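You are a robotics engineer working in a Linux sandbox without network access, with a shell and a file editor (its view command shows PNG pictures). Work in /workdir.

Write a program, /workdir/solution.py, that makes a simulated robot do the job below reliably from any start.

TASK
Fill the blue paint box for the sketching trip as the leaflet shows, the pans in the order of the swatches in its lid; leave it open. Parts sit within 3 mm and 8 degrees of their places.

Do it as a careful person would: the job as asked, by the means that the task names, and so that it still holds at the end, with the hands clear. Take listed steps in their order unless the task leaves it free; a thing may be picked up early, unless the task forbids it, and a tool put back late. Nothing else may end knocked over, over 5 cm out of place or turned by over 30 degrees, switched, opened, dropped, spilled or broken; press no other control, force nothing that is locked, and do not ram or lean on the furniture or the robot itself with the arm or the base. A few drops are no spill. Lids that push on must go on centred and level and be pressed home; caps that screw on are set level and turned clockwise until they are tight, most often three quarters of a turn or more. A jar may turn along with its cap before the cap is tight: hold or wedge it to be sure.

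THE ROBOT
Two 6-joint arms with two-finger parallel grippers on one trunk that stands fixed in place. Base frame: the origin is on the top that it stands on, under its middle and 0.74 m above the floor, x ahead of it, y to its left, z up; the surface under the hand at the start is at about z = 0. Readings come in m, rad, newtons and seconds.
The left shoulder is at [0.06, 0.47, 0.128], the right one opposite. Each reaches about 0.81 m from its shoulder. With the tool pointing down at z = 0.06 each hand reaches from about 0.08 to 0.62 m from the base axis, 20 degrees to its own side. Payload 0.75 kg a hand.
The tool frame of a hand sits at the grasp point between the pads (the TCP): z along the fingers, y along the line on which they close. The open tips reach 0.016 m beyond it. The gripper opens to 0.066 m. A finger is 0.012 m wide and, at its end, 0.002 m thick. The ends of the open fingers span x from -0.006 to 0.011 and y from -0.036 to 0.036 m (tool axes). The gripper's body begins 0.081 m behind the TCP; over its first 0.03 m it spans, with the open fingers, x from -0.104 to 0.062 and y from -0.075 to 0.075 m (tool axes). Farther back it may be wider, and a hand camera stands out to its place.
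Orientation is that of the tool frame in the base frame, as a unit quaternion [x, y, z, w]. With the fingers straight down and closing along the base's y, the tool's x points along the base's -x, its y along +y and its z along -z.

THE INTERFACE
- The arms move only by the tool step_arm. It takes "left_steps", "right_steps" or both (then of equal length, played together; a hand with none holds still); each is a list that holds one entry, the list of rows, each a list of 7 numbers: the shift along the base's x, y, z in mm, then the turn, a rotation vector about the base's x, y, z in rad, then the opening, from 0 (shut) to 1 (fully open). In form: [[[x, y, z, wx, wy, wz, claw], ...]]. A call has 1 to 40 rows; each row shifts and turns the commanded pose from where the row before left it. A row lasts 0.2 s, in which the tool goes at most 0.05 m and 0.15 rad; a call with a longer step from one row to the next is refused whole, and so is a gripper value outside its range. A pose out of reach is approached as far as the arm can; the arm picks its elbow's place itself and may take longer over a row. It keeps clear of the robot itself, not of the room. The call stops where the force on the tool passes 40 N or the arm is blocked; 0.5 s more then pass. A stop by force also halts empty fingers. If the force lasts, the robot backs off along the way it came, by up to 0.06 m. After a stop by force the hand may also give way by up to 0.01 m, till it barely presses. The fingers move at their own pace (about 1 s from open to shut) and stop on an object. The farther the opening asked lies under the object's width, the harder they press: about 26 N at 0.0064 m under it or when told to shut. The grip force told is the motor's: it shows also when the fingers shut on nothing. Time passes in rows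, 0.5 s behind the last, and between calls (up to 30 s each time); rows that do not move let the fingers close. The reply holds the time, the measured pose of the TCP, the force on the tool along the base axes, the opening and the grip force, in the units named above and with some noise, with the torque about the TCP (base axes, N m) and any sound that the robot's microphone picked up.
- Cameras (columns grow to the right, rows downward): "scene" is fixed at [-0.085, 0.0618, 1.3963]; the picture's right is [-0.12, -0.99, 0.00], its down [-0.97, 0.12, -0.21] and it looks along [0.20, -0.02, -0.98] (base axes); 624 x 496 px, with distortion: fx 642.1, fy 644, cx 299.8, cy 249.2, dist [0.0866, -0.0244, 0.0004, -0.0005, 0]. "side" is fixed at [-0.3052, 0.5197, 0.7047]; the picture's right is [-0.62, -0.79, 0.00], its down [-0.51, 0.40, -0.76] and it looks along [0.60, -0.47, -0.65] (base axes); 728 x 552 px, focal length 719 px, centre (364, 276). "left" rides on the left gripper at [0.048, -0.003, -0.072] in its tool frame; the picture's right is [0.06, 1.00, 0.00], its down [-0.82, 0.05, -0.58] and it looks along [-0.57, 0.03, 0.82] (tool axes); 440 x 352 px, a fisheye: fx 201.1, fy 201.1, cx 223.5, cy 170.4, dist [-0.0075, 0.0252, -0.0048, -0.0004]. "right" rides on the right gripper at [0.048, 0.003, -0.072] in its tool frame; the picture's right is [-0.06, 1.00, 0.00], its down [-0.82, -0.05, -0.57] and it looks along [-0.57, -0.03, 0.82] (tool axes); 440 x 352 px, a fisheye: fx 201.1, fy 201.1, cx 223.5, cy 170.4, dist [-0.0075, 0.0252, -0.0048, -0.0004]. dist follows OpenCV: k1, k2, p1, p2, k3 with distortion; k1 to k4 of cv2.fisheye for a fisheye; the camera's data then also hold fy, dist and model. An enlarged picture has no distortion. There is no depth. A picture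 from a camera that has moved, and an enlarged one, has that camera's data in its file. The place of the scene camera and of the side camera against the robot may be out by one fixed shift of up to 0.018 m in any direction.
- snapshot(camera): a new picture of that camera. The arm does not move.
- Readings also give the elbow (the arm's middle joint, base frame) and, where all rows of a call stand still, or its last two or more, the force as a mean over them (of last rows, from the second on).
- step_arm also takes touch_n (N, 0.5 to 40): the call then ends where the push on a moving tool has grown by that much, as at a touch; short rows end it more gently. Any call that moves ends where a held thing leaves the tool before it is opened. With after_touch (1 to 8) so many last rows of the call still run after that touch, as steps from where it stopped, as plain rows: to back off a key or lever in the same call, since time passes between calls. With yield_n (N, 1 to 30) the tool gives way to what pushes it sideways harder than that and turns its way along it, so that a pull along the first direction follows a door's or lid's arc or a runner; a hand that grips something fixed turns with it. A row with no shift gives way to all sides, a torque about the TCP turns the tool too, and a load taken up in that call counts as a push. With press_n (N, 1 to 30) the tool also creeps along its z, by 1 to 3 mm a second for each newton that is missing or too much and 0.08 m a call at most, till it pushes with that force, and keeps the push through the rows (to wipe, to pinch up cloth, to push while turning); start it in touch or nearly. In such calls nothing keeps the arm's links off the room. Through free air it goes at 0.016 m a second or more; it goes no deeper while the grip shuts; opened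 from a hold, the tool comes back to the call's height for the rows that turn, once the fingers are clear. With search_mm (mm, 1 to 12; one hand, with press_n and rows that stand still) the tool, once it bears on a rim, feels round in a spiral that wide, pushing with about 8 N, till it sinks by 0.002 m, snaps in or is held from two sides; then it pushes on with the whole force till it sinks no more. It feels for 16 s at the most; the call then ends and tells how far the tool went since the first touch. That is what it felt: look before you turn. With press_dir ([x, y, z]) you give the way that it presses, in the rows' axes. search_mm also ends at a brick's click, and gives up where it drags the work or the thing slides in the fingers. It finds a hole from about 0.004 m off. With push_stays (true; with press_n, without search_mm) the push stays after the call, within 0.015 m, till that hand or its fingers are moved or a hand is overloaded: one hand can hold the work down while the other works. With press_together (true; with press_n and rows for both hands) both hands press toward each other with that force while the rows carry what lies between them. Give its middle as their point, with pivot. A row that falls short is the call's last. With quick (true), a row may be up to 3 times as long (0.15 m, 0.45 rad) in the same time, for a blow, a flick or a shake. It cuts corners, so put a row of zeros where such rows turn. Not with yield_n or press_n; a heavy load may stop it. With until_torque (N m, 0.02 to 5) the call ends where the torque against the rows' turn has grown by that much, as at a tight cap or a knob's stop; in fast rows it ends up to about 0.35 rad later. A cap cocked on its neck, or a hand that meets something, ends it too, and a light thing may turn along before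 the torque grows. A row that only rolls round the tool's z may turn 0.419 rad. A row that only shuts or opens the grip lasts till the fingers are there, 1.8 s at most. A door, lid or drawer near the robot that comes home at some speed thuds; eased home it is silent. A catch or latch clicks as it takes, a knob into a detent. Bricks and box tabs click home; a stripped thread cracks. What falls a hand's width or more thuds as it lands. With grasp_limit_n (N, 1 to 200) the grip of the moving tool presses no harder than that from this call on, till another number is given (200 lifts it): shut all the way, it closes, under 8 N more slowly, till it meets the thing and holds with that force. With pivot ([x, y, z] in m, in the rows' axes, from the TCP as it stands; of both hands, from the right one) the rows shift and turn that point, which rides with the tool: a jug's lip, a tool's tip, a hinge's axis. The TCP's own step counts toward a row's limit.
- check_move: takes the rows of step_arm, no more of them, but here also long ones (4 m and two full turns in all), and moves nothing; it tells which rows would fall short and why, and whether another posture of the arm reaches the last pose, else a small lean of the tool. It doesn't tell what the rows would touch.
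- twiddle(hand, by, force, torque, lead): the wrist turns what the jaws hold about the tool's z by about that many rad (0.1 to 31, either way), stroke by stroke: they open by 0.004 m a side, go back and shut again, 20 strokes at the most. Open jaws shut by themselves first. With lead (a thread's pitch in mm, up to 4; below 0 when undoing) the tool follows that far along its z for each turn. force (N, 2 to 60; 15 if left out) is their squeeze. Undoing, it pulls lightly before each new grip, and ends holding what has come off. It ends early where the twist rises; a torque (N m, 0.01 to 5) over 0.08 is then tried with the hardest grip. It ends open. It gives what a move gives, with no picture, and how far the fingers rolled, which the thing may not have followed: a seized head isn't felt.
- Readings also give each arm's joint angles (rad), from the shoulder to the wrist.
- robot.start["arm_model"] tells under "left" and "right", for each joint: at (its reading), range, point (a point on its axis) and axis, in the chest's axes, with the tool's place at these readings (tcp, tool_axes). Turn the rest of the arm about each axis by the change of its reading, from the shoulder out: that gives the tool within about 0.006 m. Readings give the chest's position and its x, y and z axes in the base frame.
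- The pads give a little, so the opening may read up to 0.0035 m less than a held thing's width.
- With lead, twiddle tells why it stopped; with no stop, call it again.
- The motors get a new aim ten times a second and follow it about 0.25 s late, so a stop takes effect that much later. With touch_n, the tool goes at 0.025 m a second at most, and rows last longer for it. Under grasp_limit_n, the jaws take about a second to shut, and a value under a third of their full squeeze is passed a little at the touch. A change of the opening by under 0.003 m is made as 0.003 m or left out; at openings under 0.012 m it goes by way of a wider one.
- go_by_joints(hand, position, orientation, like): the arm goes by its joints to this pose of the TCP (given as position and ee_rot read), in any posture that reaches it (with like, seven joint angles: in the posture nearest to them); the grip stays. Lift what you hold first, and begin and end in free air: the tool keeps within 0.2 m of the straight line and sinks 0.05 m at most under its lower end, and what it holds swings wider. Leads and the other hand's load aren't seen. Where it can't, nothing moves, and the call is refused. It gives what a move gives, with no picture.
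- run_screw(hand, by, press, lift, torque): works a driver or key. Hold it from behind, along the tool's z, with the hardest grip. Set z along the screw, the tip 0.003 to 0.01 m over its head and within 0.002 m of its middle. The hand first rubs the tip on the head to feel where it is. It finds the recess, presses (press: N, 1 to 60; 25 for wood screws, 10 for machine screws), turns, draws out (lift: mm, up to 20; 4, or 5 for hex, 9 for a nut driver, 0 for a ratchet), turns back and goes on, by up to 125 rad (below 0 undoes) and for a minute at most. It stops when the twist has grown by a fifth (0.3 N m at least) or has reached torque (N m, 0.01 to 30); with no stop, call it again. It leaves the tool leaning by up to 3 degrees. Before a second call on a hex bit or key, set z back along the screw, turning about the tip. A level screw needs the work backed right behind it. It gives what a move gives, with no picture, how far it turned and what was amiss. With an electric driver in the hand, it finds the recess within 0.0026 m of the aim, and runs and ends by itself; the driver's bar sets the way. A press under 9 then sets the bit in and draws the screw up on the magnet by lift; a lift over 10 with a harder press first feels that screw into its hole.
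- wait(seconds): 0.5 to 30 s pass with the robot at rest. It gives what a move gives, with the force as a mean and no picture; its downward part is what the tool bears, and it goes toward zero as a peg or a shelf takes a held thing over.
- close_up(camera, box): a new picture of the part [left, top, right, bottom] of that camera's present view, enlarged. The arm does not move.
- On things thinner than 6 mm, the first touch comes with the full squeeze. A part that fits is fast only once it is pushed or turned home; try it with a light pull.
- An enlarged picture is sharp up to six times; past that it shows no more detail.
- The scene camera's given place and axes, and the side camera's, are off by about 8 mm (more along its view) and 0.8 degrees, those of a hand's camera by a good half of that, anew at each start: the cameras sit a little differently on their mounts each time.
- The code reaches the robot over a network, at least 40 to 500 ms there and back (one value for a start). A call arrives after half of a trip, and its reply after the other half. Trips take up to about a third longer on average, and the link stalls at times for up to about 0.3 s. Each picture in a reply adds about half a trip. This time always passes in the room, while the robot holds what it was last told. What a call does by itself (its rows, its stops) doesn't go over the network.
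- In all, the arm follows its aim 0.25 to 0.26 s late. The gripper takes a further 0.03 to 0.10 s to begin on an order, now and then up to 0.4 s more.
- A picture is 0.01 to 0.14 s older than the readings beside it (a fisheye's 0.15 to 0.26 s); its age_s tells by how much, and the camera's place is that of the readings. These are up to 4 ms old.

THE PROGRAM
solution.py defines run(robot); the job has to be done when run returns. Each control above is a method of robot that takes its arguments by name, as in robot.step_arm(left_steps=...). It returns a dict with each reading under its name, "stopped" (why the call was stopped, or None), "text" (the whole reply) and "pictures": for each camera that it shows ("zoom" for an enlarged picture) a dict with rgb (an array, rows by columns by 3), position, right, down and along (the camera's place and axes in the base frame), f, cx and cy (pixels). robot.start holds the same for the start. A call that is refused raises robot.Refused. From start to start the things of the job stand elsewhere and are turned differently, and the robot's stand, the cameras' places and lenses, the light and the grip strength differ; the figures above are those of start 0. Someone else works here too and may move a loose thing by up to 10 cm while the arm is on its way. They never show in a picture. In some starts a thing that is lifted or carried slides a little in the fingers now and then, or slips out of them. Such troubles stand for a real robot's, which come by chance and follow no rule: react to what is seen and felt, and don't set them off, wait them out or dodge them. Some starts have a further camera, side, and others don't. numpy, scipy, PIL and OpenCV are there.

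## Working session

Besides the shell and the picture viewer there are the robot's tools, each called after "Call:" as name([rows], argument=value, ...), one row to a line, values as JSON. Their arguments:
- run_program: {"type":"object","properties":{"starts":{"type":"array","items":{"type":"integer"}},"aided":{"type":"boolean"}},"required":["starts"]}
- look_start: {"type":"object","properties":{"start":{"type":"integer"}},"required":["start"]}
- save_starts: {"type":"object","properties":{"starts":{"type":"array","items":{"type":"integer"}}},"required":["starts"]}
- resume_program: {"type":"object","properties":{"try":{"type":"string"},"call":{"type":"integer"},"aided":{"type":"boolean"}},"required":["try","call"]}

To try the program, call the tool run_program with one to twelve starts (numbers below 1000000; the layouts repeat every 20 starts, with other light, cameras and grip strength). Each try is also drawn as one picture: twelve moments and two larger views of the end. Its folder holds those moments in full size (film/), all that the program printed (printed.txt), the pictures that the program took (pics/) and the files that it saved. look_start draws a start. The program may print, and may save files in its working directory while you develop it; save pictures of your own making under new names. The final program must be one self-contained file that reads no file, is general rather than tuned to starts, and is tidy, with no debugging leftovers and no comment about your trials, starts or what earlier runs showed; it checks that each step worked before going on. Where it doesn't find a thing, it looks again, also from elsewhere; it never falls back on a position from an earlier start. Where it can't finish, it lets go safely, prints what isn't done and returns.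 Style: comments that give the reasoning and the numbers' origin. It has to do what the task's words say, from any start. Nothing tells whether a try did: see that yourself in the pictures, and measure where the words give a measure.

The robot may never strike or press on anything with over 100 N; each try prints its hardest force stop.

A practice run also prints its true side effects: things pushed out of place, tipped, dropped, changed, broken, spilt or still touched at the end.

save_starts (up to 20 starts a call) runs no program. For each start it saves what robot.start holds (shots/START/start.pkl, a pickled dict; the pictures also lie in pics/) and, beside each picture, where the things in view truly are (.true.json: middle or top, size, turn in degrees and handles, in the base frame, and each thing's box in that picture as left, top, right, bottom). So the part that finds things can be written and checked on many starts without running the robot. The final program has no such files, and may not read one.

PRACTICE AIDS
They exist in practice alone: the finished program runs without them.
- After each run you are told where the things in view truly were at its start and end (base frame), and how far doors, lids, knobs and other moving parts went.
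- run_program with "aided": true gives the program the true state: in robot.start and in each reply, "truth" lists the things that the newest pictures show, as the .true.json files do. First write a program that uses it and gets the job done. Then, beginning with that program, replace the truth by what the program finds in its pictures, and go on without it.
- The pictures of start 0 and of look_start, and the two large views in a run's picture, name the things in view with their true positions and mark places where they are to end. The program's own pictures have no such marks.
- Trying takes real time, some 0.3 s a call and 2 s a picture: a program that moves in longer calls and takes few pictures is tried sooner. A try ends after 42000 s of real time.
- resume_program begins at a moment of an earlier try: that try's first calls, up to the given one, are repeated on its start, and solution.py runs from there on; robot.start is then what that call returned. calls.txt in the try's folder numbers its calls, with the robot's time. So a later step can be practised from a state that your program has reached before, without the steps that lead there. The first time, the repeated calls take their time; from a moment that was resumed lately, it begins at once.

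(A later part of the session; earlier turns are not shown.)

```bash
cd /workdir; cat src/50_parts.py
```

```text
# ---------------------------------------------------------------------------
# The parts. A part's frame lies in the middle of its underside and has the
# box's axes once the part is in its place. Sizes and colours were measured in
# enlarged pictures.
# ---------------------------------------------------------------------------

WOOD = np.array([185.0, 142.0, 97.0])       # the table; pictures are balanced so that it has this colour
PATCH = block_corners(np.linspace(-4, 4, 5), np.linspace(-6, 6, 7), (0,))


def wood_colour(rgb):
    """The table's colour among these pixels."""
    r, g, b = rgb.reshape(-1, 3).T + 1.0
    woody = (g / r > 0.6) & (g / r < 0.92) & (b / g > 0.45) & (b / g < 0.9) & (r > 50)
    return np.median(rgb.reshape(-1, 3)[woody], 0) if woody.sum() > 300 else WOOD


def colour_at(view, points):
    """The balanced colour of a patch; black if none of it is in sight."""
    colours = view.colours(points)
    return np.median(colours, 0) * WOOD / wood_colour(view.rgb) if len(colours) else np.zeros(3)


def tint(rgb):
    """Two numbers for hue and saturation, and a small one for brightness, which shade changes."""
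    r, g, b = np.moveaxis(np.asarray(rgb, np.float32), -1, 0)
    total = r + g + b + 40
    return np.stack([(r - 2 * g + b) / total, (r - b) / total, 0.15 * np.log(total)], -1)


def likeness(rgb, colour):
    """1 where the picture has this colour, falling to 0 where it is as far from it as the table."""
    return np.clip(1 - norm(tint(rgb) - tint(colour)) / norm(tint(WOOD) - tint(colour)), 0, 1)


def paint_mismatch(seen, swatch):
    """How unlike a swatch a paint looks. Paint is glossy, which adds up to 15 % of white light."""
    light = (np.asarray(swatch) / 255) ** 2.2 + np.linspace(0, 0.15, 7)[:, None] * (1, 1, 1.15)
    return norm(tint(np.minimum(255 * light ** (1 / 2.2), 265)) - tint(seen)).min()


class Shape:
    """A kind of part: how it is found, measured, gripped and put in. By default a cuboid of one colour."""

    name, size, colour = "", None, None
    long = False            # held near one end, and too thin for the hand's camera to tell its height
    period = np.pi          # it looks the same when turned by this
    rest_height = 0.0       # of its underside, where it lies ready
    pocket_size, depth = None, 6.0
    tip_height = 7.5        # of the fingertips on it: 1.5 mm above the insert once it is in
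    # Its way in. Each side is lower than the opposite one by `fall`, which still leaves it room in the
    # pocket. It comes down off the middle by `offset`, three times the arm's usual error, till its
    # low corner is `dip` deep; it slides, is pressed `sink` deeper, and keeps `last_tilt` of its tilt.
    fall, offset, dip, sink, last_tilt = 3.2, 2.3, 3.2, 3.0, 0.0
    force = 12.0            # N
    best_lean = 3 * DEG     # of the hand that takes it
    least_score = 0.4       # for a find from above
    least_share = 0.8       # of its edges that a close view must show, lest something else is taken for it
    cell = 1.6              # mm per pixel of the top view in which it is sought
    innermost = True        # it has no edges inside its outline

    def distance(self, x, y):
        """Distance from the outline as seen from above, below zero inside."""
        return np.maximum(abs(x) - self.size[0] / 2, abs(y) - self.size[1] / 2)

    def corners(self, margin=0.0):
        x, y, z = self.size
        return block_corners((-x / 2 - margin, x / 2 + margin), (-y / 2 - margin, y / 2 + margin), (0, z))

    def foot(self):
        """Points round its underside."""
        return self.corners()[::2]

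    def width(self, hold):
        """Its size between the fingers, where the tool has this pose in its frame."""
        return self.size[np.argmax(abs(hold[:2, 1]))]

    def pocket_edges(self):
        """Its empty pocket, which is darker than the insert's top."""
        return rect_edges(np.zeros(3), self.pocket_size)

    def pattern(self, rgb, x, y):
        """Feature layers of a top view, and their templates."""
        d = self.distance(x, y)
        return [likeness(rgb, self.colour)], [mean_of(d < -1) - mean_of((d > 2) & (d < 9))]

    def image(self, view):
        """What rises at its outline. Green against red and blue is the same on wood, white and black."""
        own = tint(self.colour)[0]
        return -np.sign(own) * tint(cv2.GaussianBlur(view.rgb, (0, 0), 1.4))[..., 0] / 0.025

    def edges(self, eye, size):
        """Its outline as seen from eye, when the fingers have squeezed it to this size."""
        return outline(block_creases(size, size[2], 1.9, 1.0), 1.9, eye)

    def measure(self, view, guess, spread, size=None, sunk=-np.inf, finest=3):
        """Its pose in a close view, up to twice the spread from the guess. What lies below `sunk` is hidden."""
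        image = self.image(view)
        eye = apply(inv(guess), view.camera[:3, 3])
        spread = np.array(spread) * ([1] * 5 + [1 if self.period else 0.01])

        def edges(eye):
            samples = self.edges(eye, size or self.size)
            return samples[samples[:, 0, 2] > sunk]

        def fit(start, reach, innermost=False):
            reaches = np.geomspace(max(reach * view.focal[0] / norm(eye), 5), finest + 1, 5)
            return fit_edges(view, image, edges, start, guess, spread, [*reaches, finest], innermost)

        shifts = block_corners(*(np.arange(-2 * s, 2 * s + 0.1) for s in spread[:2]), spread[2] * np.arange(-1, 2))
        fits = [fit(guess, 2)] + [fit(guess, 6, True)] * self.innermost
        for yaw in (-0.04, 0, 0.04) if self.long else (0,):
            poses = [guess @ flat(*shift, yaw) for shift in shifts]
            fits.append(fit(best_start(view, image, edges(eye), poses), 1.2))
        return best_fit(fits)

    def lies_at(self, view, seat):
        """Whether a view from far above shows it at this seat, within the pocket's play and a pixel or two."""
        fit = self.measure(view, seat, [4, 4, 0.3, 0.003, 0.003, 0.05], sunk=self.depth, finest=5)
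        note("   in place", self.name, round(fit.share, 2), twist_of(inv(seat) @ fit.pose) * DG)  #DBG
        return fit.share > 0.6 and abs(apply(inv(seat), fit.pose[:3, 3])[:2]).max() < 1.8

    def grips(self):
        """Where the fingers may close on it (x, y), the tool's yaw, and how much that counts against it.

        The box has room for fingers at its short sides; at the long ones, the next part is in their way.
        Off the middle, they can still take it where it lies close to something.
        """
        x, y = np.array(self.size[:2]) / 2 - 5.5
        return [grip for off in (0, -1, 1) for yaw in (0, np.pi)
                for grip in ((off * x, 0, yaw, 0.9 * abs(off)), (0, off * y, yaw + np.pi / 2, 0.5 + 0.9 * abs(off)))]

    def alike(self):
        """The turns after which it fits its pocket all the same."""
        return [0.0, np.pi]

    def low_corners(self):
        """Which corner may lead the way into the pocket."""
        return [(-1, 1), (-1, -1), (1, 1), (1, -1)]

    def on_white(self, colour):
        """The shape to look for where it lies on the box, given the colour that it had on the table."""
        return self

    def laid_down(self, hold):
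        """The shape that it shows once it is set down from this hold, and the tool's pose in that one's frame."""
        return self, hold


class Patch(Shape):
    """A part's coloured top alone, since a light rim doesn't show on the box."""

    least_score, cell = 0.25, 0.8

    def __init__(self, shape, colour):
        self.size, self.period, self.distance, self.colour = shape.size, shape.period, shape.distance, colour


class Pan(Shape):
    name, size, cell = "pan", (19.0, 30.0, 12.0), 0.8
    pocket_size, depth, tip_height, force = (20.0, 31.0), 5.0, 6.3, 20.0
    fall, dip = 2.2, 2.3
    paint = block_creases((17.25, 28.05, 0.6), 12.0, 0.0, 2.0)

    def pattern(self, rgb, x, y):
        # Whatever the paint, a thin white rim runs round it.
        pale = np.log(rgb.min(2) + 30)
        ridge = np.minimum(cv2.morphologyEx(pale, cv2.MORPH_TOPHAT, np.ones((5, 5))), 0.3) / 0.3
        d = self.distance(x, y) + 0.5
        return [ridge], [mean_of(abs(d) < 0.6) - mean_of((abs(d) > 2) & (abs(d) < 5))]

    def image(self, view):
        return np.log(cv2.GaussianBlur(view.rgb, (0, 0), 1.2).min(2) + 30) / 0.06

    def edges(self, eye, size):
        # The paint's border shows against the rim, whatever lies behind the pan.
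        return outline(self.paint, 0.0, eye)

    def on_white(self, colour):
        return Patch(self, colour)


class Tipped(Shape):
    """A pan that has fallen onto its side or its face, and is all white from above.

    It is taken with the hand leaning one way and set down with it leaning the other. That rolls it
    by 70 degrees, past the 58 at which it falls on to the next face.
    """

    cell, least_score, least_share, force, best_lean = 0.8, 0.7, 0.7, Pan.force, 28 * DEG

    def __init__(self, name, width, height):
        self.name, self.size, self.tip_height = name, (width, Pan.size[1], height), height / 2 - 3

    def pattern(self, rgb, x, y):
        # Even on the insert, its top is brighter than the shade round it.
        pale = cv2.GaussianBlur(rgb.min(2), (0, 0), 0.8) + 1
        bright = np.clip((pale / cv2.dilate(pale, np.ones((15, 15))) - 0.86) / 0.08, 0, 1)
        d = self.distance(x, y)
        ends, sides = ((d > 0.8) & (d < 3) & (abs(along) < size / 2) for along, size in zip((x, y), self.size))
        return [bright * (pale > 0.72 * rgb.max(2))], [mean_of(d < -1.5) - (mean_of(ends) + mean_of(sides)) / 2]

    def image(self, view):
        return -PAN.image(view)

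    def edges(self, eye, size):
        return outline(block_creases((*size[:2], 2.0), size[2], 1.0, 2.0), 1.0, eye)

    def grips(self):
        # Which way the paint faces isn't known, so it is rolled on the same way if possible.
        return [(0, 0, 0, 0), (0, 0, np.pi, 1.0), *Shape.grips(self)[1::2]]

    def laid_down(self, hold):
        T = tool_pose((0, 0, 0), lean=-42 * DEG if abs(hold[1, 1]) > 0.7 else np.arcsin(hold[2, 0]))
        lowest = apply(T @ inv(hold), self.corners())[:, 2].min()
        return ON_FACE if self is ON_SIDE else ON_SIDE, moved(T, -UP * lowest)


class Cup(Shape):
    name, size, colour, period, cell = "cup", (36.0, 36.0, 22.0), (125, 127, 125), 0.0, 0.8
    depth, tip_height, force, least_score = 11.0, 13.0, 8.0, 0.5
    fall, dip = 2.5, 2.8
    innermost = False
    rim = np.vstack([ring_edges(UP * 22, diameter, 60) for diameter in (36.0, 31.3)])

    def distance(self, x, y):
        return np.hypot(x, y) - self.size[0] / 2

    def foot(self):
        return ring_edges(np.zeros(3), self.size[0], 16)[:, 0]

    def pocket_edges(self):
        return ring_edges(np.zeros(3), 37.2)

    def pattern(self, rgb, x, y):
        # A grey disc with a light rim.
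        d = self.distance(x, y)
        pale = np.log(rgb.min(2) + 30)
        ridge = np.minimum(cv2.morphologyEx(pale, cv2.MORPH_TOPHAT, np.ones((7, 7))), 0.2) / 0.2
        return ([likeness(rgb, self.colour), ridge],
                [(mean_of(d < -1) - mean_of((d > 4) & (d < 12))) / 2,
                 (mean_of(abs(d + 1) < 0.8) - mean_of(abs(abs(d + 1) - 4) < 1.5)) / 2])

    def image(self, view):
        return colourfulness(view)

    def edges(self, eye, size):
        return self.rim

    def grips(self):
        return [(0, 0, yaw, 0) for yaw in np.arange(0, 360, 30) * DEG]

    def alike(self):
        return np.arange(0, 360, 30) * DEG

    def on_white(self, colour):
        return Patch(self, colour)


class Block(Shape):
    name, size, colour = "blotting block", (22.0, 40.0, 20.0), (232, 190, 50)
    pocket_size, depth, tip_height, force = (23.4, 41.4), 9.0, 11.0, 6.0
    least_score, least_share = 0.5, 0.7

    def edges(self, eye, size):
        # Seen at a slant, its sides are as pale as the table, so only its rounded top counts.
        top = block_creases((*size[:2], 3.8), size[2], 1.9, 1.0)
        return outline(top, 1.9, eye)


class Eraser(Shape):
    name, size, colour = "eraser", (18.0, 36.0, 14.0), (235, 140, 125)
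    pocket_size, least_score = (19.4, 37.4), 0.3


class Pen(Shape):
    name, size, colour, long, period = "pen", (129.0, 9.5, 9.5), (42, 40, 38), True, 2 * np.pi
    pocket_size, depth, rest_height, force = (132.3, 11.6), 4.5, 10.3, 20.0
    tip_height = 2.0       # the fingers reach under its axis
    # It gives way in the fingers, so its far end is pressed onto the groove's floor. The fingers
    # don't fit into the groove, so the near end drops in when they open.
    fall, offset, dip, sink, last_tilt = 10.0, 4.0, 7.0, 0.0, 0.65
    mark_colour, mark_span, mark_borders = (230, 115, 30), (23.4, 28.4), (24.3, 27.1)
    innermost, least_share = False, 0.6

    def pattern(self, rgb, x, y):
        # A thin bar, with a mark of another colour that tells its ends apart.
        bar = self.distance(x, y) < -1.5
        mark = bar & (x > self.mark_span[0]) & (x < self.mark_span[1])
        body = bar & ~mark
        flanks = (abs(abs(y) - 11) < 3.5) & (abs(x) < self.size[0] / 2)
        beyond = (abs(abs(x) - self.size[0] / 2 - 7) < 5) & (abs(y) < 4)
        return ([likeness(rgb, self.colour), likeness(rgb, self.mark_colour)],
                [0.85 * mean_of(body) - 0.7 * mean_of(flanks) - 0.15 * mean_of(beyond),
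                 0.15 * (mean_of(mark) - mean_of(body))])

    def image(self, view):
        return colourfulness(view)

    def edges(self, eye, size):
        # Its sides, but for the end at the camera, where the black fingers are; the discs in which
        # its tapered ends finish; and the borders of its mark. All only where they face the camera.
        x, y = np.eye(3)[:2]
        radius = self.size[1] / 2
        eye = eye - UP * radius
        near = x * np.sign(eye[0])
        out = np.roll(ring_edges(np.zeros(3), 2.0, 48)[:, 0], 1, 1)
        facing = out @ unit(eye * (0, 1, 1))

        def ring(centre, r):
            return np.stack([centre + r * out, np.cross(x, out), np.broadcast_to(x, out.shape)], 1)

        sides = np.array([[s * near, x, k * y, k * y] for s in np.linspace(-58, 34, 20) for k in (-1, 1)])
        end = near * self.size[0] / 2
        edges = np.vstack([outline(sides, radius, eye), ring(end, 0.8 * radius)[abs(facing) > 0.45],
                           ring(-end, 0.8 * radius)[facing > 0.45],
                           *[ring(s * x, radius)[facing > 0.45] for s in self.mark_borders]])
        edges[:, 0] += UP * radius
        return edges

    def lies_at(self, view, seat):
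        # Its outline is lost in the groove's shade, so the colours along its top tell. It has 2 mm of
        # play at each end; caught on the groove's end, it lies 4 mm off or more.
        xs, shifts = np.arange(-58, 58, 0.25), np.arange(-12, 12, 0.25)
        pixels = view.project(apply(seat, block_corners(xs, (-2, 0, 2), self.size[2:]))).astype(np.float32)
        lines = cv2.remap(view.rgb, pixels.reshape(-1, 3, 2), None, cv2.INTER_LINEAR)
        red, _, blue = lines[:, np.argmin(lines.mean((0, 2)))].T       # the line with the least gloss
        marks = [np.digitize(xs - shift, self.mark_borders) == 1 for shift in shifts]
        matches = np.corrcoef(red - blue, marks)[0, 1:]
        dark = np.percentile(blue, 90) < 0.6 * np.percentile(view.rgb[..., 2], 90)
        note("   in place", self.name, round(matches.max(), 2), shifts[np.argmax(matches)], round(np.percentile(blue, 90) / np.percentile(view.rgb[..., 2], 90), 2))  #DBG
        return dark and matches.max() > 0.8 and abs(shifts[np.argmax(matches)]) < 2.7

    def grips(self):
        # Its middle lies sunk in a rest 70 mm wide, so it is taken near an end, with the camera looking along it.
        return [(end * x, 0, np.pi * (end > 0), 0.1 * abs(x - 50)) for end in (1, -1) for x in (50, 57, 40, 30)]

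    def alike(self):
        return [0.0]

    def low_corners(self):
        # Being round, it finds the middle of its groove by itself.
        return [(-1, 0), (1, 0)]


class Brush(Pen):
    name, colour = "brush", (45, 95, 62)
    mark_colour, mark_span, mark_borders = (165, 122, 38), (2.1, 65.0), (2.1,)


class Case(Shape):
    """The box with its open lid, as an obstacle."""

    size = (*np.ptp(BOX_OUTLINE, axis=1), BOX_TOP)
    place = pose((*np.mean(BOX_OUTLINE, 1), -BOX_TOP))       # in the box's frame


PAN, CUP, BLOCK, ERASER, PEN, BRUSH = SHAPES = Pan(), Cup(), Block(), Eraser(), Pen(), Brush()
ON_FACE, ON_SIDE = TIPPED = Tipped("pan on its face", 19.0, 12.0), Tipped("pan on its side", 12.0, 19.0)


class Find:
    """Something on the table that looks like a part."""

    def __init__(self, shape, T, score=1.0, colour=None):
        self.shape, self.pose, self.score, self.colour = shape, T, score, colour

    def repeats(self, other, within):
        alike = self.shape is other.shape or (self.shape in TIPPED and other.shape in TIPPED)
        return alike and norm(self.pose[:2, 3] - other.pose[:2, 3]) < within

    def distance(self, points):
        """How far points are from it, sideways or above."""
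        x, y, z = apply(inv(self.pose), points).T
        return np.maximum(self.shape.distance(x, y), z - self.shape.size[2])


def spot(view, shapes, centre, radius, height=None):
    """Look for these shapes round a point, at the height where they lie ready or at the given one."""
    finds = []
    for shape in shapes:
        cell, z = shape.cell, height or shape.rest_height
        xs, ys = (np.arange(c - radius, c + radius, cell) for c in centre[:2])
        rgb, seen = view.from_above(xs, ys, z + shape.size[2])
        if not seen.any():
            continue
        rgb = rgb * (WOOD / wood_colour(rgb[seen][::7])).astype(np.float32)
        rgb[~seen] = WOOD
        span = np.hypot(*shape.size[:2])
        half = int((span / 2 + 14) / cell)
        x, y = np.meshgrid(*[np.arange(-half, half + 1) * cell] * 2)
        # From one angle to the next, the far corner moves by two cells.
        score, angle = best_match(*shape.pattern(rgb, x, y), np.arange(0, shape.period + 1e-6, 4 * cell / span))
        peaks = (score == cv2.dilate(score, np.ones((half, half)))) & (score > shape.least_score) & seen
        for i, j in zip(*np.nonzero(peaks)):
            colour = np.median(rgb[max(i - 6, 0):i + 7, max(j - 6, 0):j + 7].reshape(-1, 3), 0)
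            finds.append(Find(shape, flat(xs[j], ys[i], z, angle[i, j]), score[i, j], colour))
    return finds
```

Call:
run_program(starts=[0,5,13,16], aided=true)

```text
start 0: the program ran to its end; ended at 5188 s after 1666 calls; force stops 0; side effects: none; picture: runs/026_start0/film.png
truly, at the start (base frame, m): blue paint box middle [0.314, -0.035, 0.008], turned -89.0 degrees; large yellow paint pan middle [0.189, 0.063, 0.006], turned 73.0 degrees; large orange paint pan middle [0.147, 0.331, 0.006], turned 47.0 degrees; large red paint pan middle [0.251, 0.278, 0.006], turned 68.0 degrees; large pink paint pan middle [0.086, 0.253, 0.006], turned -174.0 degrees; large purple paint pan middle [0.363, 0.329, 0.006], turned 67.0 degrees; large blue paint pan middle [0.369, 0.249, 0.006], turned -129.0 degrees; large teal paint pan middle [0.278, 0.156, 0.006], turned 117.0 degrees; large green paint pan middle [0.279, 0.22, 0.006], turned 80.0 degrees; large beige paint pan middle [0.058, 0.138, 0.006], turned 64.0 degrees; large brown paint pan middle [0.464, 0.144, 0.006], turned -142.0 degrees; large grey paint pan middle [0.413, 0.291, 0.006], turned -94.0 degrees; large black paint pan middle [0.392, 0.146, 0.006], turned 129.0 degrees; little water cup middle [0.146, -0.07, 0.011], turned 39.0 degrees; little water cup middle [0.43, -0.363, 0.011], turned 175.0 degrees; blotting block middle [0.216, -0.277, 0.01], turned -99.0 degrees
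truly, at the end (base frame, m): blue paint box middle [0.315, -0.036, 0.008], turned -89.0 degrees; large yellow paint pan middle [0.363, 0.055, 0.018], turned 91.0 degrees; large orange paint pan middle [0.363, 0.032, 0.018], turned 91.0 degrees; large red paint pan middle [0.201, -0.015, 0.006], turned 135.0 degrees; large pink paint pan middle [0.365, -0.016, 0.018], turned -89.0 degrees; large purple paint pan middle [0.203, -0.084, 0.006], turned 130.0 degrees; large blue paint pan middle [0.366, -0.066, 0.02], turned 91.0 degrees; large teal paint pan middle [0.315, 0.055, 0.018], turned -89.0 degrees; large green paint pan middle [0.316, 0.031, 0.018], turned -89.0 degrees; large beige paint pan middle [0.154, 0.054, 0.006], turned 135.0 degrees; large brown paint pan middle [0.317, -0.018, 0.018], turned -89.0 degrees; large grey paint pan middle [0.184, 0.028, 0.01], turned -45.0 degrees; large black paint pan middle [0.318, -0.066, 0.018], turned -89.0 degrees; little water cup middle [0.32, -0.116, 0.017], turned -41.0 degrees; little water cup middle [0.365, -0.115, 0.017], turned 81.0 degrees; blotting block middle [0.269, -0.091, 0.018], turned 91.0 degrees
Not in place: paint pan 3, paint pan 5, paint pan 6, paint pan 9, paint pan 11, brush

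start 5: the program ran to its end; ended at 6469 s after 2086 calls; force stops 2, the hardest at 45 N; side effects: none; picture: runs/026_start5/film.png
truly, at the start (base frame, m): blue paint box middle [0.26, 0.01, 0.008], turned -90.0 degrees; large yellow paint pan middle [0.102, 0.286, 0.006], turned 145.0 degrees; large orange paint pan middle [0.245, 0.227, 0.006], turned -74.0 degrees; large red paint pan middle [0.299, 0.389, 0.006], turned 37.0 degrees; large pink paint pan middle [0.359, 0.205, 0.006], turned 141.0 degrees; large purple paint pan middle [0.143, -0.025, 0.006], turned -12.0 degrees; large blue paint pan middle [0.06, 0.067, 0.006], turned 6.0 degrees; large teal paint pan middle [0.223, 0.36, 0.006], turned 5.0 degrees; large green paint pan middle [0.297, 0.26, 0.006], turned 167.0 degrees; large beige paint pan middle [0.456, 0.167, 0.006], turned -21.0 degrees; large brown paint pan middle [0.214, 0.311, 0.006], turned -159.0 degrees; large grey paint pan middle [0.268, 0.174, 0.006], turned 158.0 degrees; large black paint pan middle [0.108, 0.083, 0.006], turned 140.0 degrees; little water cup middle [0.289, -0.345, 0.011], turned 0.0 degrees; little water cup middle [0.108, -0.102, 0.011], turned 95.0 degrees; blotting block middle [0.341, -0.147, 0.01], turned -102.0 degrees
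truly, at the end (base frame, m): blue paint box middle [0.257, 0.008, 0.008], turned -92.0 degrees; large yellow paint pan middle [0.31, 0.096, 0.018], turned -92.0 degrees; large orange paint pan middle [0.136, -0.146, 0.006], turned -1.0 degrees; large red paint pan middle [0.151, 0.116, 0.006], turned -45.0 degrees; large pink paint pan middle [0.308, 0.025, 0.018], turned 88.0 degrees; large purple paint pan middle [0.307, 0.001, 0.018], turned 88.0 degrees; large blue paint pan middle [0.307, -0.024, 0.018], turned -92.0 degrees; large teal paint pan middle [0.262, 0.098, 0.018], turned 88.0 degrees; large green paint pan middle [0.261, 0.074, 0.018], turned -91.0 degrees; large beige paint pan middle [0.261, 0.05, 0.018], turned -92.0 degrees; large brown paint pan middle [0.26, 0.026, 0.018], turned 88.0 degrees; large grey paint pan middle [0.259, 0.002, 0.018], turned -92.0 degrees; large black paint pan middle [0.259, -0.022, 0.018], turned -92.0 degrees; little water cup middle [0.123, -0.054, 0.011], turned -23.0 degrees; little water cup middle [0.125, -0.054, 0.033], turned -86.0 degrees; blotting block middle [0.208, -0.044, 0.019], turned 4.0 degrees
Not in place: paint pan 2, paint pan 3, paint pan 4, water cup 1, water cup 2

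start 13: the program ran to its end; ended at 8090 s after 2185 calls; force stops 0; side effects: none; picture: runs/026_start13/film.png
truly, at the start (base frame, m): blue paint box middle [0.183, -0.033, 0.008], turned -103.0 degrees; large yellow paint pan middle [0.139, 0.27, 0.006], turned -106.0 degrees; large orange paint pan middle [0.172, 0.153, 0.006], turned -130.0 degrees; large red paint pan middle [0.359, 0.095, 0.006], turned 140.0 degrees; large pink paint pan middle [0.314, 0.277, 0.006], turned 20.0 degrees; large purple paint pan middle [0.361, 0.366, 0.006], turned 66.0 degrees; large blue paint pan middle [0.061, 0.304, 0.006], turned 158.0 degrees; large teal paint pan middle [0.106, 0.173, 0.006], turned 164.0 degrees; large green paint pan middle [0.276, 0.38, 0.006], turned -41.0 degrees; large beige paint pan middle [0.258, 0.249, 0.006], turned 99.0 degrees; large brown paint pan middle [0.042, 0.248, 0.006], turned -69.0 degrees; large grey paint pan middle [0.366, 0.175, 0.006], turned -101.0 degrees; large black paint pan middle [0.246, 0.135, 0.006], turned 7.0 degrees; little water cup middle [0.027, -0.21, 0.011], turned -7.0 degrees; little water cup middle [0.009, -0.285, 0.011], turned 127.0 degrees; blotting block middle [0.264, -0.356, 0.01], turned 110.0 degrees
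truly, at the end (base frame, m): blue paint box middle [0.182, -0.03, 0.008], turned -104.0 degrees; large yellow paint pan middle [0.252, 0.046, 0.018], turned 76.0 degrees; large orange paint pan middle [0.246, 0.022, 0.018], turned 77.0 degrees; large red paint pan middle [0.241, -0.001, 0.018], turned -103.0 degrees; large pink paint pan middle [0.235, -0.024, 0.018], turned 76.0 degrees; large purple paint pan middle [0.229, -0.047, 0.018], turned -104.0 degrees; large blue paint pan middle [0.224, -0.071, 0.018], turned -104.0 degrees; large teal paint pan middle [0.205, 0.057, 0.018], turned -103.0 degrees; large green paint pan middle [0.199, 0.034, 0.018], turned 76.0 degrees; large beige paint pan middle [0.194, 0.011, 0.018], turned -104.0 degrees; large brown paint pan middle [0.116, -0.105, 0.017], turned -104.0 degrees; large grey paint pan middle [0.183, -0.036, 0.018], turned 76.0 degrees; large black paint pan middle [0.182, 0.126, 0.006], turned -179.0 degrees; little water cup middle [0.21, -0.119, 0.017], turned -83.0 degrees; little water cup middle [0.17, -0.159, 0.018], turned 46.0 degrees; blotting block middle [0.122, -0.071, 0.018], turned 76.0 degrees
Not in place: paint pan 2, paint pan 10, paint pan 12, water cup 2, eraser, brush

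start 16: the program ran to its end; ended at 6203 s after 2121 calls; force stops 5, the hardest at 43 N; side effects: none; picture: runs/026_start16/film.png
truly, at the start (base frame, m): blue paint box middle [0.288, -0.041, 0.008], turned -95.0 degrees; large yellow paint pan middle [0.356, 0.25, 0.006], turned -8.0 degrees; large orange paint pan middle [0.283, 0.367, 0.006], turned -177.0 degrees; large red paint pan middle [0.404, 0.385, 0.006], turned 12.0 degrees; large pink paint pan middle [0.38, 0.123, 0.006], turned -15.0 degrees; large purple paint pan middle [0.252, 0.219, 0.006], turned 112.0 degrees; large blue paint pan middle [0.212, 0.38, 0.006], turned 115.0 degrees; large teal paint pan middle [0.335, 0.158, 0.006], turned 91.0 degrees; large green paint pan middle [0.231, 0.128, 0.006], turned -42.0 degrees; large beige paint pan middle [0.451, 0.248, 0.006], turned 138.0 degrees; large brown paint pan middle [0.12, 0.317, 0.006], turned -95.0 degrees; large grey paint pan middle [0.281, 0.271, 0.006], turned 30.0 degrees; large black paint pan middle [0.431, 0.187, 0.006], turned 124.0 degrees; little water cup middle [0.479, -0.366, 0.011], turned 162.0 degrees; little water cup middle [0.224, -0.392, 0.011], turned 60.0 degrees; blotting block middle [0.403, -0.214, 0.01], turned 68.0 degrees
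truly, at the end (base frame, m): blue paint box middle [0.297, -0.028, 0.008], turned -87.0 degrees; large yellow paint pan middle [0.343, 0.064, 0.018], turned -87.0 degrees; large orange paint pan middle [0.203, -0.09, 0.006], turned 180.0 degrees; large red paint pan middle [0.183, 0.005, 0.01], turned -1.0 degrees; large pink paint pan middle [0.183, 0.006, 0.025], turned 1.0 degrees; large purple paint pan middle [0.348, -0.031, 0.018], turned -87.0 degrees; large blue paint pan middle [0.348, -0.055, 0.018], turned 93.0 degrees; large teal paint pan middle [0.295, 0.062, 0.018], turned -87.0 degrees; large green paint pan middle [0.163, 0.082, 0.006], turned -30.0 degrees; large beige paint pan middle [0.297, 0.014, 0.018], turned -87.0 degrees; large brown paint pan middle [0.299, -0.01, 0.018], turned 93.0 degrees; large grey paint pan middle [0.25, 0.144, 0.006], turned 75.0 degrees; large black paint pan middle [0.301, -0.058, 0.018], turned 93.0 degrees; little water cup middle [0.35, -0.105, 0.017], turned 76.0 degrees; little water cup middle [0.273, -0.271, 0.023], turned 21.0 degrees; blotting block middle [0.252, -0.084, 0.018], turned 93.0 degrees
Not in place: paint pan 2, paint pan 3, paint pan 4, paint pan 8, paint pan 11, water cup 2
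```

```bash
cd /workdir/dev; cat t65.py; python3 t65.py 026 | cut -c1-260
```

```text
import glob,re,sys
for f in sorted(glob.glob('/workdir/runs/%s_start*/notes.txt'%sys.argv[1])):
    R={}; name=None
    for l in open(f):
        if l.startswith('final'): break
        if re.match(r'(paint|water|blott|eraser|pen|brush)',l): name=l.strip().replace('paint pan ','p').replace('water cup ','c')[:4]; R.setdefault(name,dict(n=0,t=[],d=''))['n']+=1
        m=re.match(r'DROP (\d+) (\d+) \[(.*)\]',l)
        if m: R[name]['d']='%s/%s z%.0f'%(m[1],m[2],float(m[3].split()[2]))
        if l.startswith('TROUBLE') and 'practice' not in l: R[name]['t'].append(l.split()[-1][:5])
    print(f.split('/')[3],' | '.join(f"{n} {r['d']} x{r['n']} {','.join(dict.fromkeys(r['t']))}" for n,r in R.items()))
026_start0 p1 2/3 z30 x2  | p2 12/57 z43 x7 seen | p3 50/58 z47 x9 it | p4 2/3 z31 x4  | p5 1/2 z29 x9 it,seen | p6 1/2 z29 x9 seen | p7 3/4 z31 x2  | p8 62/63 z30 x2  | p9 50/70 z44 x9 it | p10 3/44 z51 x2  | p11 10/30 z48 x9 seen | p12 4/5 z30 x2  | c1 7/48 
026_start13 p1 17/67 z49 x2  | p2 3/4 z28 x9 sent | p3 2/3 z30 x2  | p4 22/40 z47 x2  | p5 47/49 z31 x8 seen | p6 8/9 z30 x2  | p7 2/3 z31 x2  | p8 2/3 z30 x2  | p9 68/69 z32 x2  | p10 40/50 z44 x2  | p11 54/59 z45 x7 it | p12 34/40 z46 x9 it | c1 23/28 z41 x2
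026_start16 p1 22/44 z49 x9  | p2 21/35 z46 x9 it,seen | p3 44/45 z29 x9 it | p4 2/3 z31 x9 one,sent,seen | p5 2/4 z34 x2  | p6 35/61 z44 x2  | p7 3/6 z31 x2  | p8 41/49 z48 x9 seen,it | p9 43/61 z49 x2  | p10 16/59 z47 x2  | p11 22/36 z46 x9 it | p12 13/62 z4
026_start5 p1 41/43 z33 x5  | p2 27/62 z47 x9 seen,one | p3 20/41 z48 x9 seen,it | p4 1/2 z28 x9 it | p5 2/3 z29 x2  | p6 14/26 z46 x3  | p7 33/35 z33 x7 it,seen | p8 2/3 z29 x2  | p9 2/3 z29 x2  | p10 25/42 z46 x3  | p11 2/3 z28 x2  | p12 2/3 z31 x2  | c1 2/3
```

```bash
cd /workdir/dev; python3 t65.py 026 | sed 's/ | /\n   /g' | grep -v "x2 $" | head -70; awk '/^paint pan 3/{f=1} /^paint pan 4/{f=0} f' ../runs/026_start0/notes.txt | grep -v "find \|find_box" | cut -c1-170 | head -90
```

```text
   p2 12/57 z43 x7 seen
   p3 50/58 z47 x9 it
   p4 2/3 z31 x4 
   p5 1/2 z29 x9 it,seen
   p6 1/2 z29 x9 seen
   p9 50/70 z44 x9 it
   p11 10/30 z48 x9 seen
   brus 14/28 z51 x9 it,seen
   p2 3/4 z28 x9 sent
   p5 47/49 z31 x8 seen
   p11 54/59 z45 x7 it
   p12 34/40 z46 x9 it
   c2  x9 seen,found
   eras 10/46 z52 x9 it,seen,found
   brus 108/117 z47 x9 seen,found
026_start16 p1 22/44 z49 x9 
   p2 21/35 z46 x9 it,seen
   p3 44/45 z29 x9 it
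   p4 2/3 z31 x9 one,sent,seen
   p8 41/49 z48 x9 seen,it
   p11 22/36 z46 x9 it
   c2  x9 seen,found
   pen 22/28 z47 x3 groov
026_start5 p1 41/43 z33 x5 
   p2 27/62 z47 x9 seen,one
   p3 20/41 z48 x9 seen,it
   p4 1/2 z28 x9 it
   p6 14/26 z46 x3 
   p7 33/35 z33 x7 it,seen
   p10 25/42 z46 x3 
   c1 2/3 z27 x9 finge,pocke,seen,found
   c2  x9 seen,found
   blot 7/18 z42 x8 one,seen,found
paint pan 3
   plan left 1.96  [ 0.   0.   6.3 -0.   0.   0. ]
   inspect 1.0 90 [ 0.69 -1.24  1.69 -0.05  0.49  0.47]
   colours 0.045137513
   take miss [0.23 0.51 1.1 ]
   take miss [ 0.26 -0.11 -0.23]
   grip 29.1
   way 1.0 0 (-1, 1)
DROP 50 58 [339.19  25.34  46.65]
TROUBLE dropped for practice
   at [338.66  26.12  42.62] 0.0 686.4
paint pan 3
   inspect 0.98 88 [ 1.04 -0.8  -8.16 -0.46  3.01  1.59] 0.31 0.98 0.63
   colours 0.08128544
   take miss [ 0.58 -1.25  2.85]
   take miss [ 0.92 -1.81  2.79]
   take miss [ 0.73 -1.72  2.59]
   take miss [ 0.65 -1.59  2.66]
   grip 29.3
   plan left 1.96  [-0.   -0.    6.3   0.   -0.    3.14]
paint pan 3
   inspect 0.86 65 [ -8.53  -3.01 -12.13   0.02  -0.12  -0.08] 0.27 0.54 0.86
   colours 0.0
   take miss [0.27 0.16 6.08]
TROUBLE the fingers don't get down to it
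paint pan 3
   inspect 0.86 65 [ 0.62 -0.96 -9.01  0.01  0.01 -0.32] 0.4 0.56 0.86
   colours 0.023240598
   take miss [-0.74 -0.37  5.6 ]
TROUBLE the fingers don't get down to it
paint pan 3
   inspect 0.87 66 [ 1.5   1.14 -0.73 -0.08  0.17 -0.49] 0.34 0.54 0.87
   colours 0.024300072
   take miss [ 0.05 -0.27  0.63]
   grip 29.1
   plan left 1.96  [-0.  -0.   6.3 -0.   0.   0. ]
paint pan 3
   inspect 1.0 90 [-5.13 -2.96 -8.79  0.02  0.09 -0.5 ] 0.33 1.0 0.63
   colours 0.0
   take miss [ 0.17 -0.3   6.44]
TROUBLE the fingers don't get down to it
paint pan 3
   inspect 1.0 90 [ 3.6  -1.48 -5.36  0.27 -0.03  0.17] 0.41 1.0 0.63
   colours 0.030660005
   take miss [0.77 0.26 3.72]
   take miss [0.77 0.26 3.72]
   take miss [0.89 0.51 3.61]
   take miss [0.87 0.78 3.61]
   grip 29.3
   plan left 1.96  [-0.  -0.   6.3 -0.   0.   0. ]
paint pan 3
   inspect 0.88 67 [-5.72 -1.24 -0.64 -0.13 -0.35  0.26] 0.22 0.54 0.88
   colours 0.0
   take miss [ 0.43 -0.13  1.03]
   grip 29.1
   plan left 1.96  [-0.  -0.   6.3 -0.   0.   0. ]
paint pan 3
   inspect 1.0 90 [ 0.41 -0.04 -0.4   0.11  0.37 -0.68] 1.0 1.0 0.64
   colours 0.1144519
```

```bash
cd /workdir; cat src/60_arm.py; cat dev/look.py; cat dev/dbg.py
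```

```text
# ---------------------------------------------------------------------------
# Moving one arm, and looking with its camera.
# ---------------------------------------------------------------------------

FULL_OPENING = 66.0
FINGER_GAP = 4.5       # between an open finger and a part: twice what the arm lands off at worst
FAST, GENTLE, SLOW, CREEP = 40.0, 16.0, 10.0, 4.0       # mm per row of 0.2 s
LEAST_ELBOW = UPPER_BEND + 0.35           # 9 mm short of full stretch, where the elbow can lock the wrong way


class Trouble(Exception):
    """A step didn't work out; the caller decides how to go on."""


# Points on the gripper, in the tool's frame: the rail, the camera, the bracket opposite, the wrist.
HAND_POINTS = np.vstack([
    block_corners((-28, 0, 28), (-75, -38, 0, 38, 75), (-81, -125)),
    block_corners((45, 66), (-16, 16), (-62, -110)),
    block_corners((-65, -104), (-28, 28), (-81, -140)),
    block_corners((-40, 0, 40), (-45, 0, 45), (-170, -230)),
    block_corners((-12, 18), (-55, 55), (-35,)),
])


def fingertip_points(opening):
    """Points on the outside of both fingers' last 15 mm, in the tool's frame."""
    return np.array([(x, side * (opening / 2 + y), z) for z, y in ((16, 2.5), (11, 5.5), (6, 8.5), (1, 11.5))
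                     for x in (-3, 3.3, 10) for side in (-1, 1)])


def finger_corners(opening, side):
    """A hull round one finger in the tool's frame: a wedge from the tip back to the rail."""
    sections = ((16, (-2, 9), 2.5), (-6, (-6, 13), 16), (-30, (-11, 18), 36), (-62, (-18, 24), 36))
    return np.array([(x, side * (opening / 2 + y), z) for z, xs, thick in sections for x in xs for y in (0, thick)])


def fingertip_edges(opening):
    """The outline of the fingers' inner faces toward the tip, where the camera sees past them."""
    end, flank = np.array([1.0, 0, 0]), unit(np.array([-0.178, 0, -1.0]))
    rows = []
    for y in (-opening / 2, opening / 2):
        corner = np.array([-1.7, y, 16.0])
        rows += [[corner + s * end, end, UP] for s in np.linspace(1, 9, 12)]
        rows += [[corner + s * flank, flank, -end] for s in np.linspace(2, 30, 20)]
    return np.array(rows)


class Arm:
    """The joints are soft and stick: each follows its command only beyond a dead band.

    So every move starts from the readings, and where a joint turns round, the command
    first crosses that band.
    """

    def __init__(self, robot, side):
        self.robot, self.side, self.reply = robot, side, robot.start
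        self.lens = View(robot.start["pictures"][side])
        self.kin = Kinematics(side, inv(self.read_pose()) @ self.lens.told)
        self.way = np.ones(6)               # the direction in which each joint last moved
        self.goal = self.joints()           # where the last move should have ended
        self.asked_opening = FULL_OPENING
        self.settled = True
        self.held = self.hold = None        # the shape between the fingers, and the tool's pose in its frame

    def read_pose(self):
        return pose(1000 * np.array(self.reply[self.side + "_position"]),
                    Rotation.from_quat(self.reply[self.side + "_ee_rot"]).as_rotvec())

    def joints(self):
        return self.kin.inverse(self.read_pose())

    def tool(self):
        return self.kin.true_tool(self.joints())

    def opening(self):
        return 1000 * self.reply[self.side + "_gripper_width"]

    def reach_margin(self, T):
        """How far (rad) the joints would be from their ends, and from a nearly straight elbow or wrist."""
        q = self.kin.readings_for(T)
        return min(*(q - JOINT_RANGE[:, 0]), *(JOINT_RANGE[:, 1] - q), q[2] - LEAST_ELBOW - 0.05, q[4] - 0.3)

    def base_clearance(self, T):
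        """How far the hand would be from the 100 mm round the shoulder that the robot keeps clear, by its readings."""
        points = apply(self.kin.forward(self.kin.readings_for(T)), HAND_POINTS)
        return norm((points - self.kin.shoulder)[:, :2]).min() - 100

    def command_for(self, q, way):
        """The command under which the joints come to rest at q, having moved in these directions.

        The bands' half widths were measured by rocking each joint. The shoulder's grows
        with its load, and gravity shifts it by about its own half width.
        """
        band = np.array([0.0025, 0.001 + 0.034 * abs(self.kin.load(q)[0]), 0.0055, 0.0028, 0.0022, 0.0028])
        return self.kin.forward(q + (way - np.eye(6)[1]) * band)

    def between(self, q0, q1, step):
        """Joint angles along the straight line, turning as the joints would, and never at full stretch."""
        p0, p1 = self.kin.forward(q0)[:3, 3], self.kin.forward(q1)[:3, 3]
        count = int(max(norm(p1 - p0) / step, abs(q1 - q0).max() / (step / 300))) + 1
        path = []
        for s in np.arange(1, count) / count:
            T = self.kin.forward(q0 + s * (q1 - q0))
            T[:3, 3] = p0 + s * (p1 - p0)
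            path.append(self.kin.inverse(T))
        return [q + max(0, LEAST_ELBOW - q[2]) * np.array([0, -0.5, 1, 0, -0.5, 0]) for q in path + [q1]]

    def send(self, rows, **options):
        rows = [[*map(float, row), self.asked_opening / FULL_OPENING] for row in rows]
        self.settled = False
        for first in range(0, len(rows), 40):
            self.reply = self.robot.step_arm(**{self.side + "_steps": [rows[first:first + 40]]}, **options)
            if self.reply["stopped"]:
                self.way, self.goal = np.ones(6), self.joints()       # a stop sets the command to the readings
                raise Trouble(f"the {self.side} arm was stopped: {self.reply['stopped']}")

    def move(self, *legs, touching=False):
        """Take the true tool through poses, each given with its speed.

        While it touches something, it goes on from its last goal, so that the push doesn't pile up,
        and the shoulder isn't turned round for a trifle, since that can lift the hand by 3 mm.
        """
        q = farthest = self.goal if touching else self.joints()
        trifle = np.array([0.5, 4 if touching else 0.5, 0.5, 0.5, 0.5, 0.5]) * 1e-3
        command, rows = self.command_for(q, self.way), []
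        for T, step in legs:
            for q_next in self.between(q, self.kin.readings_for(T), step):
                self.way = np.where((farthest - q_next) * self.way > trifle, -self.way, self.way)
                farthest = np.where((q_next - farthest) * self.way > 0, q_next, farthest)
                q, before, command = q_next, command, self.command_for(q_next, self.way)
                row = np.r_[command[:3, 3] - before[:3, 3], turn_of(command @ inv(before))]
                pieces = int(max(norm(row[:3]) / 49, norm(row[3:]) / 0.148)) + 1
                rows += [row / pieces] * pieces
            if step > SLOW:
                rows.append(np.zeros(6))       # or the lagging arm would cut the corner
        self.goal = q
        self.send(rows)
        if norm(self.miss(legs[-1][0])) > 25:
            raise Trouble(f"the {self.side} arm didn't get where it was sent")

    def miss(self, T):
        """How far the fingertips are from where T has them."""
        return (self.tool() @ TIP - T @ TIP)[:3, 3]

    def descend(self, T, heights):
        """Come down over T in stages. Joints that keep turning one way follow best, and each stage corrects the last."""
        for height in heights:
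            self.move((moved(T, UP * height), CREEP))

    def lift(self, height):
        """Straight up from a touch, the first 3 mm slowly."""
        here = self.tool()
        self.move((moved(here, UP * 3), CREEP), (moved(here, UP * height), SLOW), touching=True)

    def open_to(self, opening):
        self.asked_opening = min(opening, FULL_OPENING)
        self.send([np.zeros(6)])

    def grip(self, shape, T):
        """Close on the part that lies at T; the fingers push it to their middle."""
        self.asked_opening = 0.0
        self.send([np.zeros(6)] * 2, grasp_limit_n=shape.force)
        self.held, self.hold = shape, inv(T) @ self.tool()
        self.hold = self.hold @ pose((0, inv(self.hold)[1, 3], 0))

    def holds(self):
        """Whether the opening fits the part. Sponge gives by up to a quarter."""
        return self.held is not None and 0.7 < self.opening() / self.held.width(self.hold) < 1.1

    def held_pose(self):
        return self.tool() @ inv(self.hold)

    def held_size(self):
        size = list(self.held.size)
        across = np.argmax(abs(self.hold[:2, 1]))
        size[across] = min(size[across], self.opening() + 0.5)
        return size

    def release(self):
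        self.open_to(self.held.width(self.hold) + 2 * FINGER_GAP)
        self.held = None

    def settle(self):
        """Let the arm come to rest: a picture is up to 0.26 s older than the readings that go with it."""
        if not self.settled:
            self.reply, self.settled = self.robot.wait(seconds=0.5), True

    def look(self, points=None, margin=6):
        """The hand camera's whole picture, or the part of it round these world points, enlarged."""
        self.settle()
        if points is None:
            picture = self.robot.snapshot(camera=self.side)["pictures"][self.side]
        else:
            self.lens.camera = self.tool() @ self.kin.mount()
            # Enlarged pictures have a plain lens, which stretches too much beyond this range.
            pixels = np.clip(self.lens.project(points), (90, 15), (355, 260))
            box = np.r_[pixels.min(0) - margin, pixels.max(0) + margin]
            picture = self.robot.close_up(camera=self.side, box=box.tolist())["pictures"]["zoom"]
        view = View(picture)
        view.joints = self.kin.inverse(view.told @ inv(self.kin.told_mount))
        view.tool = self.kin.true_tool(view.joints)
        view.camera = view.tool @ self.kin.mount()
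        for side in (-1, 1):
            view.hide(apply(view.tool, finger_corners(self.opening(), side)))
        return view

    def find_fingertips(self):
        """Learn where the camera sits from where the open fingers are in its picture."""
        edges = fingertip_edges(self.opening())
        view = self.look(apply(self.tool(), edges[:, 0]), margin=22)
        view.hidden[:] = 0
        light = cv2.GaussianBlur(view.rgb, (0, 0), 0.8).max(2)
        black = np.percentile(light, 8) + 10
        image = np.clip(light / black, 1.2, 2.4) / 0.4
        fit = fit_edges(view, image, edges, view.tool, view.tool, [6, 4, 8] + [1e-4] * 3, (40, 25, 12, 6, 3, 2))
        if fit.share > 0.6:
            self.kin.seen_mount = inv(fit.pose) @ view.camera
        return fit.share > 0.6
# usage: look.py run idx idx ...   |  look.py run  (lists)
from viz import *
import sys
S={s.name:s for s in SHAPES+TIPPED}
def draw(k):
    v=k['view']; im=np.clip(v.rgb,0,255).astype(np.uint8).copy()
    if 'F' in k:
        if k['tag']=='box': im=show_fit(v,k['F'],k["E"],None,3,1,3)
        else:
            sh=S[k['name']]; im=show_fit(v,k['F'],lambda e:sh.edges(e,k.get("size",sh.size)),sh.image(v),4,1,3)
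    cv2.putText(im,f"{k['tag']} {k.get('name','')}",(4,14),0,.5,(0,255,0),1); return im
if __name__=='__main__':
    K=kept(sys.argv[1])
    if len(sys.argv)==2: print('; '.join(f"{i} {k['tag']} {k.get('name','')}" for i,k in enumerate(K)))
    else: mont([draw(K[int(i)]) for i in sys.argv[2:]],'m.png',4,.9)
import pickle as _pk
np.set_printoptions(precision=2, suppress=True, linewidth=200)
_LOG = open('notes.txt', 'w')
def note(*a):
    print(*a, file=_LOG, flush=True)
_KEPT = []
def keep(tag, **k):
    k = dict(k)
    for n, v in k.items():
        if isinstance(v, View):
            d = dict(v.__dict__); d['rgb'] = v.rgb.astype(np.uint8); k[n] = ('view', d)
    _KEPT.append(tag)
    with open('kept%02d.pkl' % (len(_KEPT) // 30), 'ab') as f: _pk.dump((tag, k), f)
DG = np.array([1, 1, 1, 57.3, 57.3, 57.3])
```

```bash
cd /workdir/dev; python3 look.py 026_start0 | tr ';' '\n' | grep -n "pan on" | head -40 | awk '{printf "%s ", $2} END{print ""}'; python3 look.py 026_start0 | cut -c1-2500
```

```text
18 28 29 31 33 34 36 37 56 58 59 63 81 107 108 119 120 121 122 124 125 127 
0 trouble scene ; 1 inspect pan; 2 hold pan; 3 box paint pan 1; 4 trouble scene ; 5 inspect pan; 6 box paint pan 1; 7 hold pan; 8 box paint pan 1; 9 hold pan; 10 seated pan; 11 box paint pan 1; 12 inspect pan; 13 trouble scene ; 14 inspect pan; 15 inspect pan; 16 inspect pan; 17 trouble scene ; 18 inspect pan on its side; 19 inspect pan; 20 inspect pan; 21 hold pan; 22 box paint pan 2; 23 hold pan; 24 seated pan; 25 box paint pan 2; 26 inspect pan; 27 trouble scene ; 28 inspect pan on its face; 29 inspect pan on its side; 30 trouble scene ; 31 inspect pan on its side; 32 trouble scene ; 33 inspect pan on its side; 34 inspect pan on its face; 35 trouble scene ; 36 inspect pan on its face; 37 inspect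 pan on its side; 38 inspect pan; 39 inspect pan; 40 hold pan; 41 box paint pan 4; 42 trouble scene ; 43 inspect pan; 44 inspect pan; 45 inspect pan; 46 box paint pan 4; 47 hold pan; 48 box paint pan 4; 49 hold pan; 50 seated pan; 51 box paint pan 4; 52 inspect pan; 53 hold pan; 54 box paint pan 5; 55 trouble scene ; 56 inspect pan on its face; 57 trouble scene ; 58 inspect pan on its face; 59 inspect pan on its face; 60 trouble scene ; 61 inspect pan; 62 inspect pan; 63 inspect pan on its face; 64 trouble scene ; 65 inspect pan; 66 inspect pan; 67 inspect pan; 68 hold pan; 69 box paint pan 6; 70 trouble scene ; 71 inspect pan; 72 trouble scene ; 73 inspect pan; 74 trouble scene ; 75 inspect pan; 76 trouble scene ; 77 inspect pan; 78 inspect pan; 79 trouble scene ; 80 inspect pan; 81 inspect pan on its face; 82 inspect pan; 83 inspect pan; 84 hold pan; 85 box paint pan 7; 86 trouble scene ; 87 inspect pan; 88 box paint pan 7; 89 inspect pan; 90 trouble scene ; 91 inspect pan; 92 box paint pan 8; 93 inspect pan; 94 trouble scene ; 95 inspect pan; 96 inspect pan; 97 box paint pan 9; 98 trouble scene ; 99 inspect pan; 100 inspect pan; 101 box paint pan 9; 102 trouble scene ; 103 inspect pan; 104 inspect pan; 105 box paint pan 9; 106 trouble scene ; 107 inspect pan on its face; 108 inspect pan on its face; 109 inspect pan; 110 trouble scene ; 111 inspect pan; 112 hold pan; 113 box paint pan 10; 114 hold pan; 115 seated pan; 116 box paint pan 10; 117 inspect pan; 118 trouble scene ; 119 inspect pan on its face; 120 inspect pan on its side; 121 inspect pan on its face; 122 inspect pan on its face; 123 trouble scene ; 124 inspect pan on its face; 125 inspect pan on its side; 126 inspect pan; 127 inspect pan on its face; 128 inspect pan; 129 hold pan; 130 box paint pan 1
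```

```bash
cd /workdir/dev; python3 look.py 026_start0 18 28 29 31 34 36 37 38 56 58 59 61
```

```text
(no output)
```

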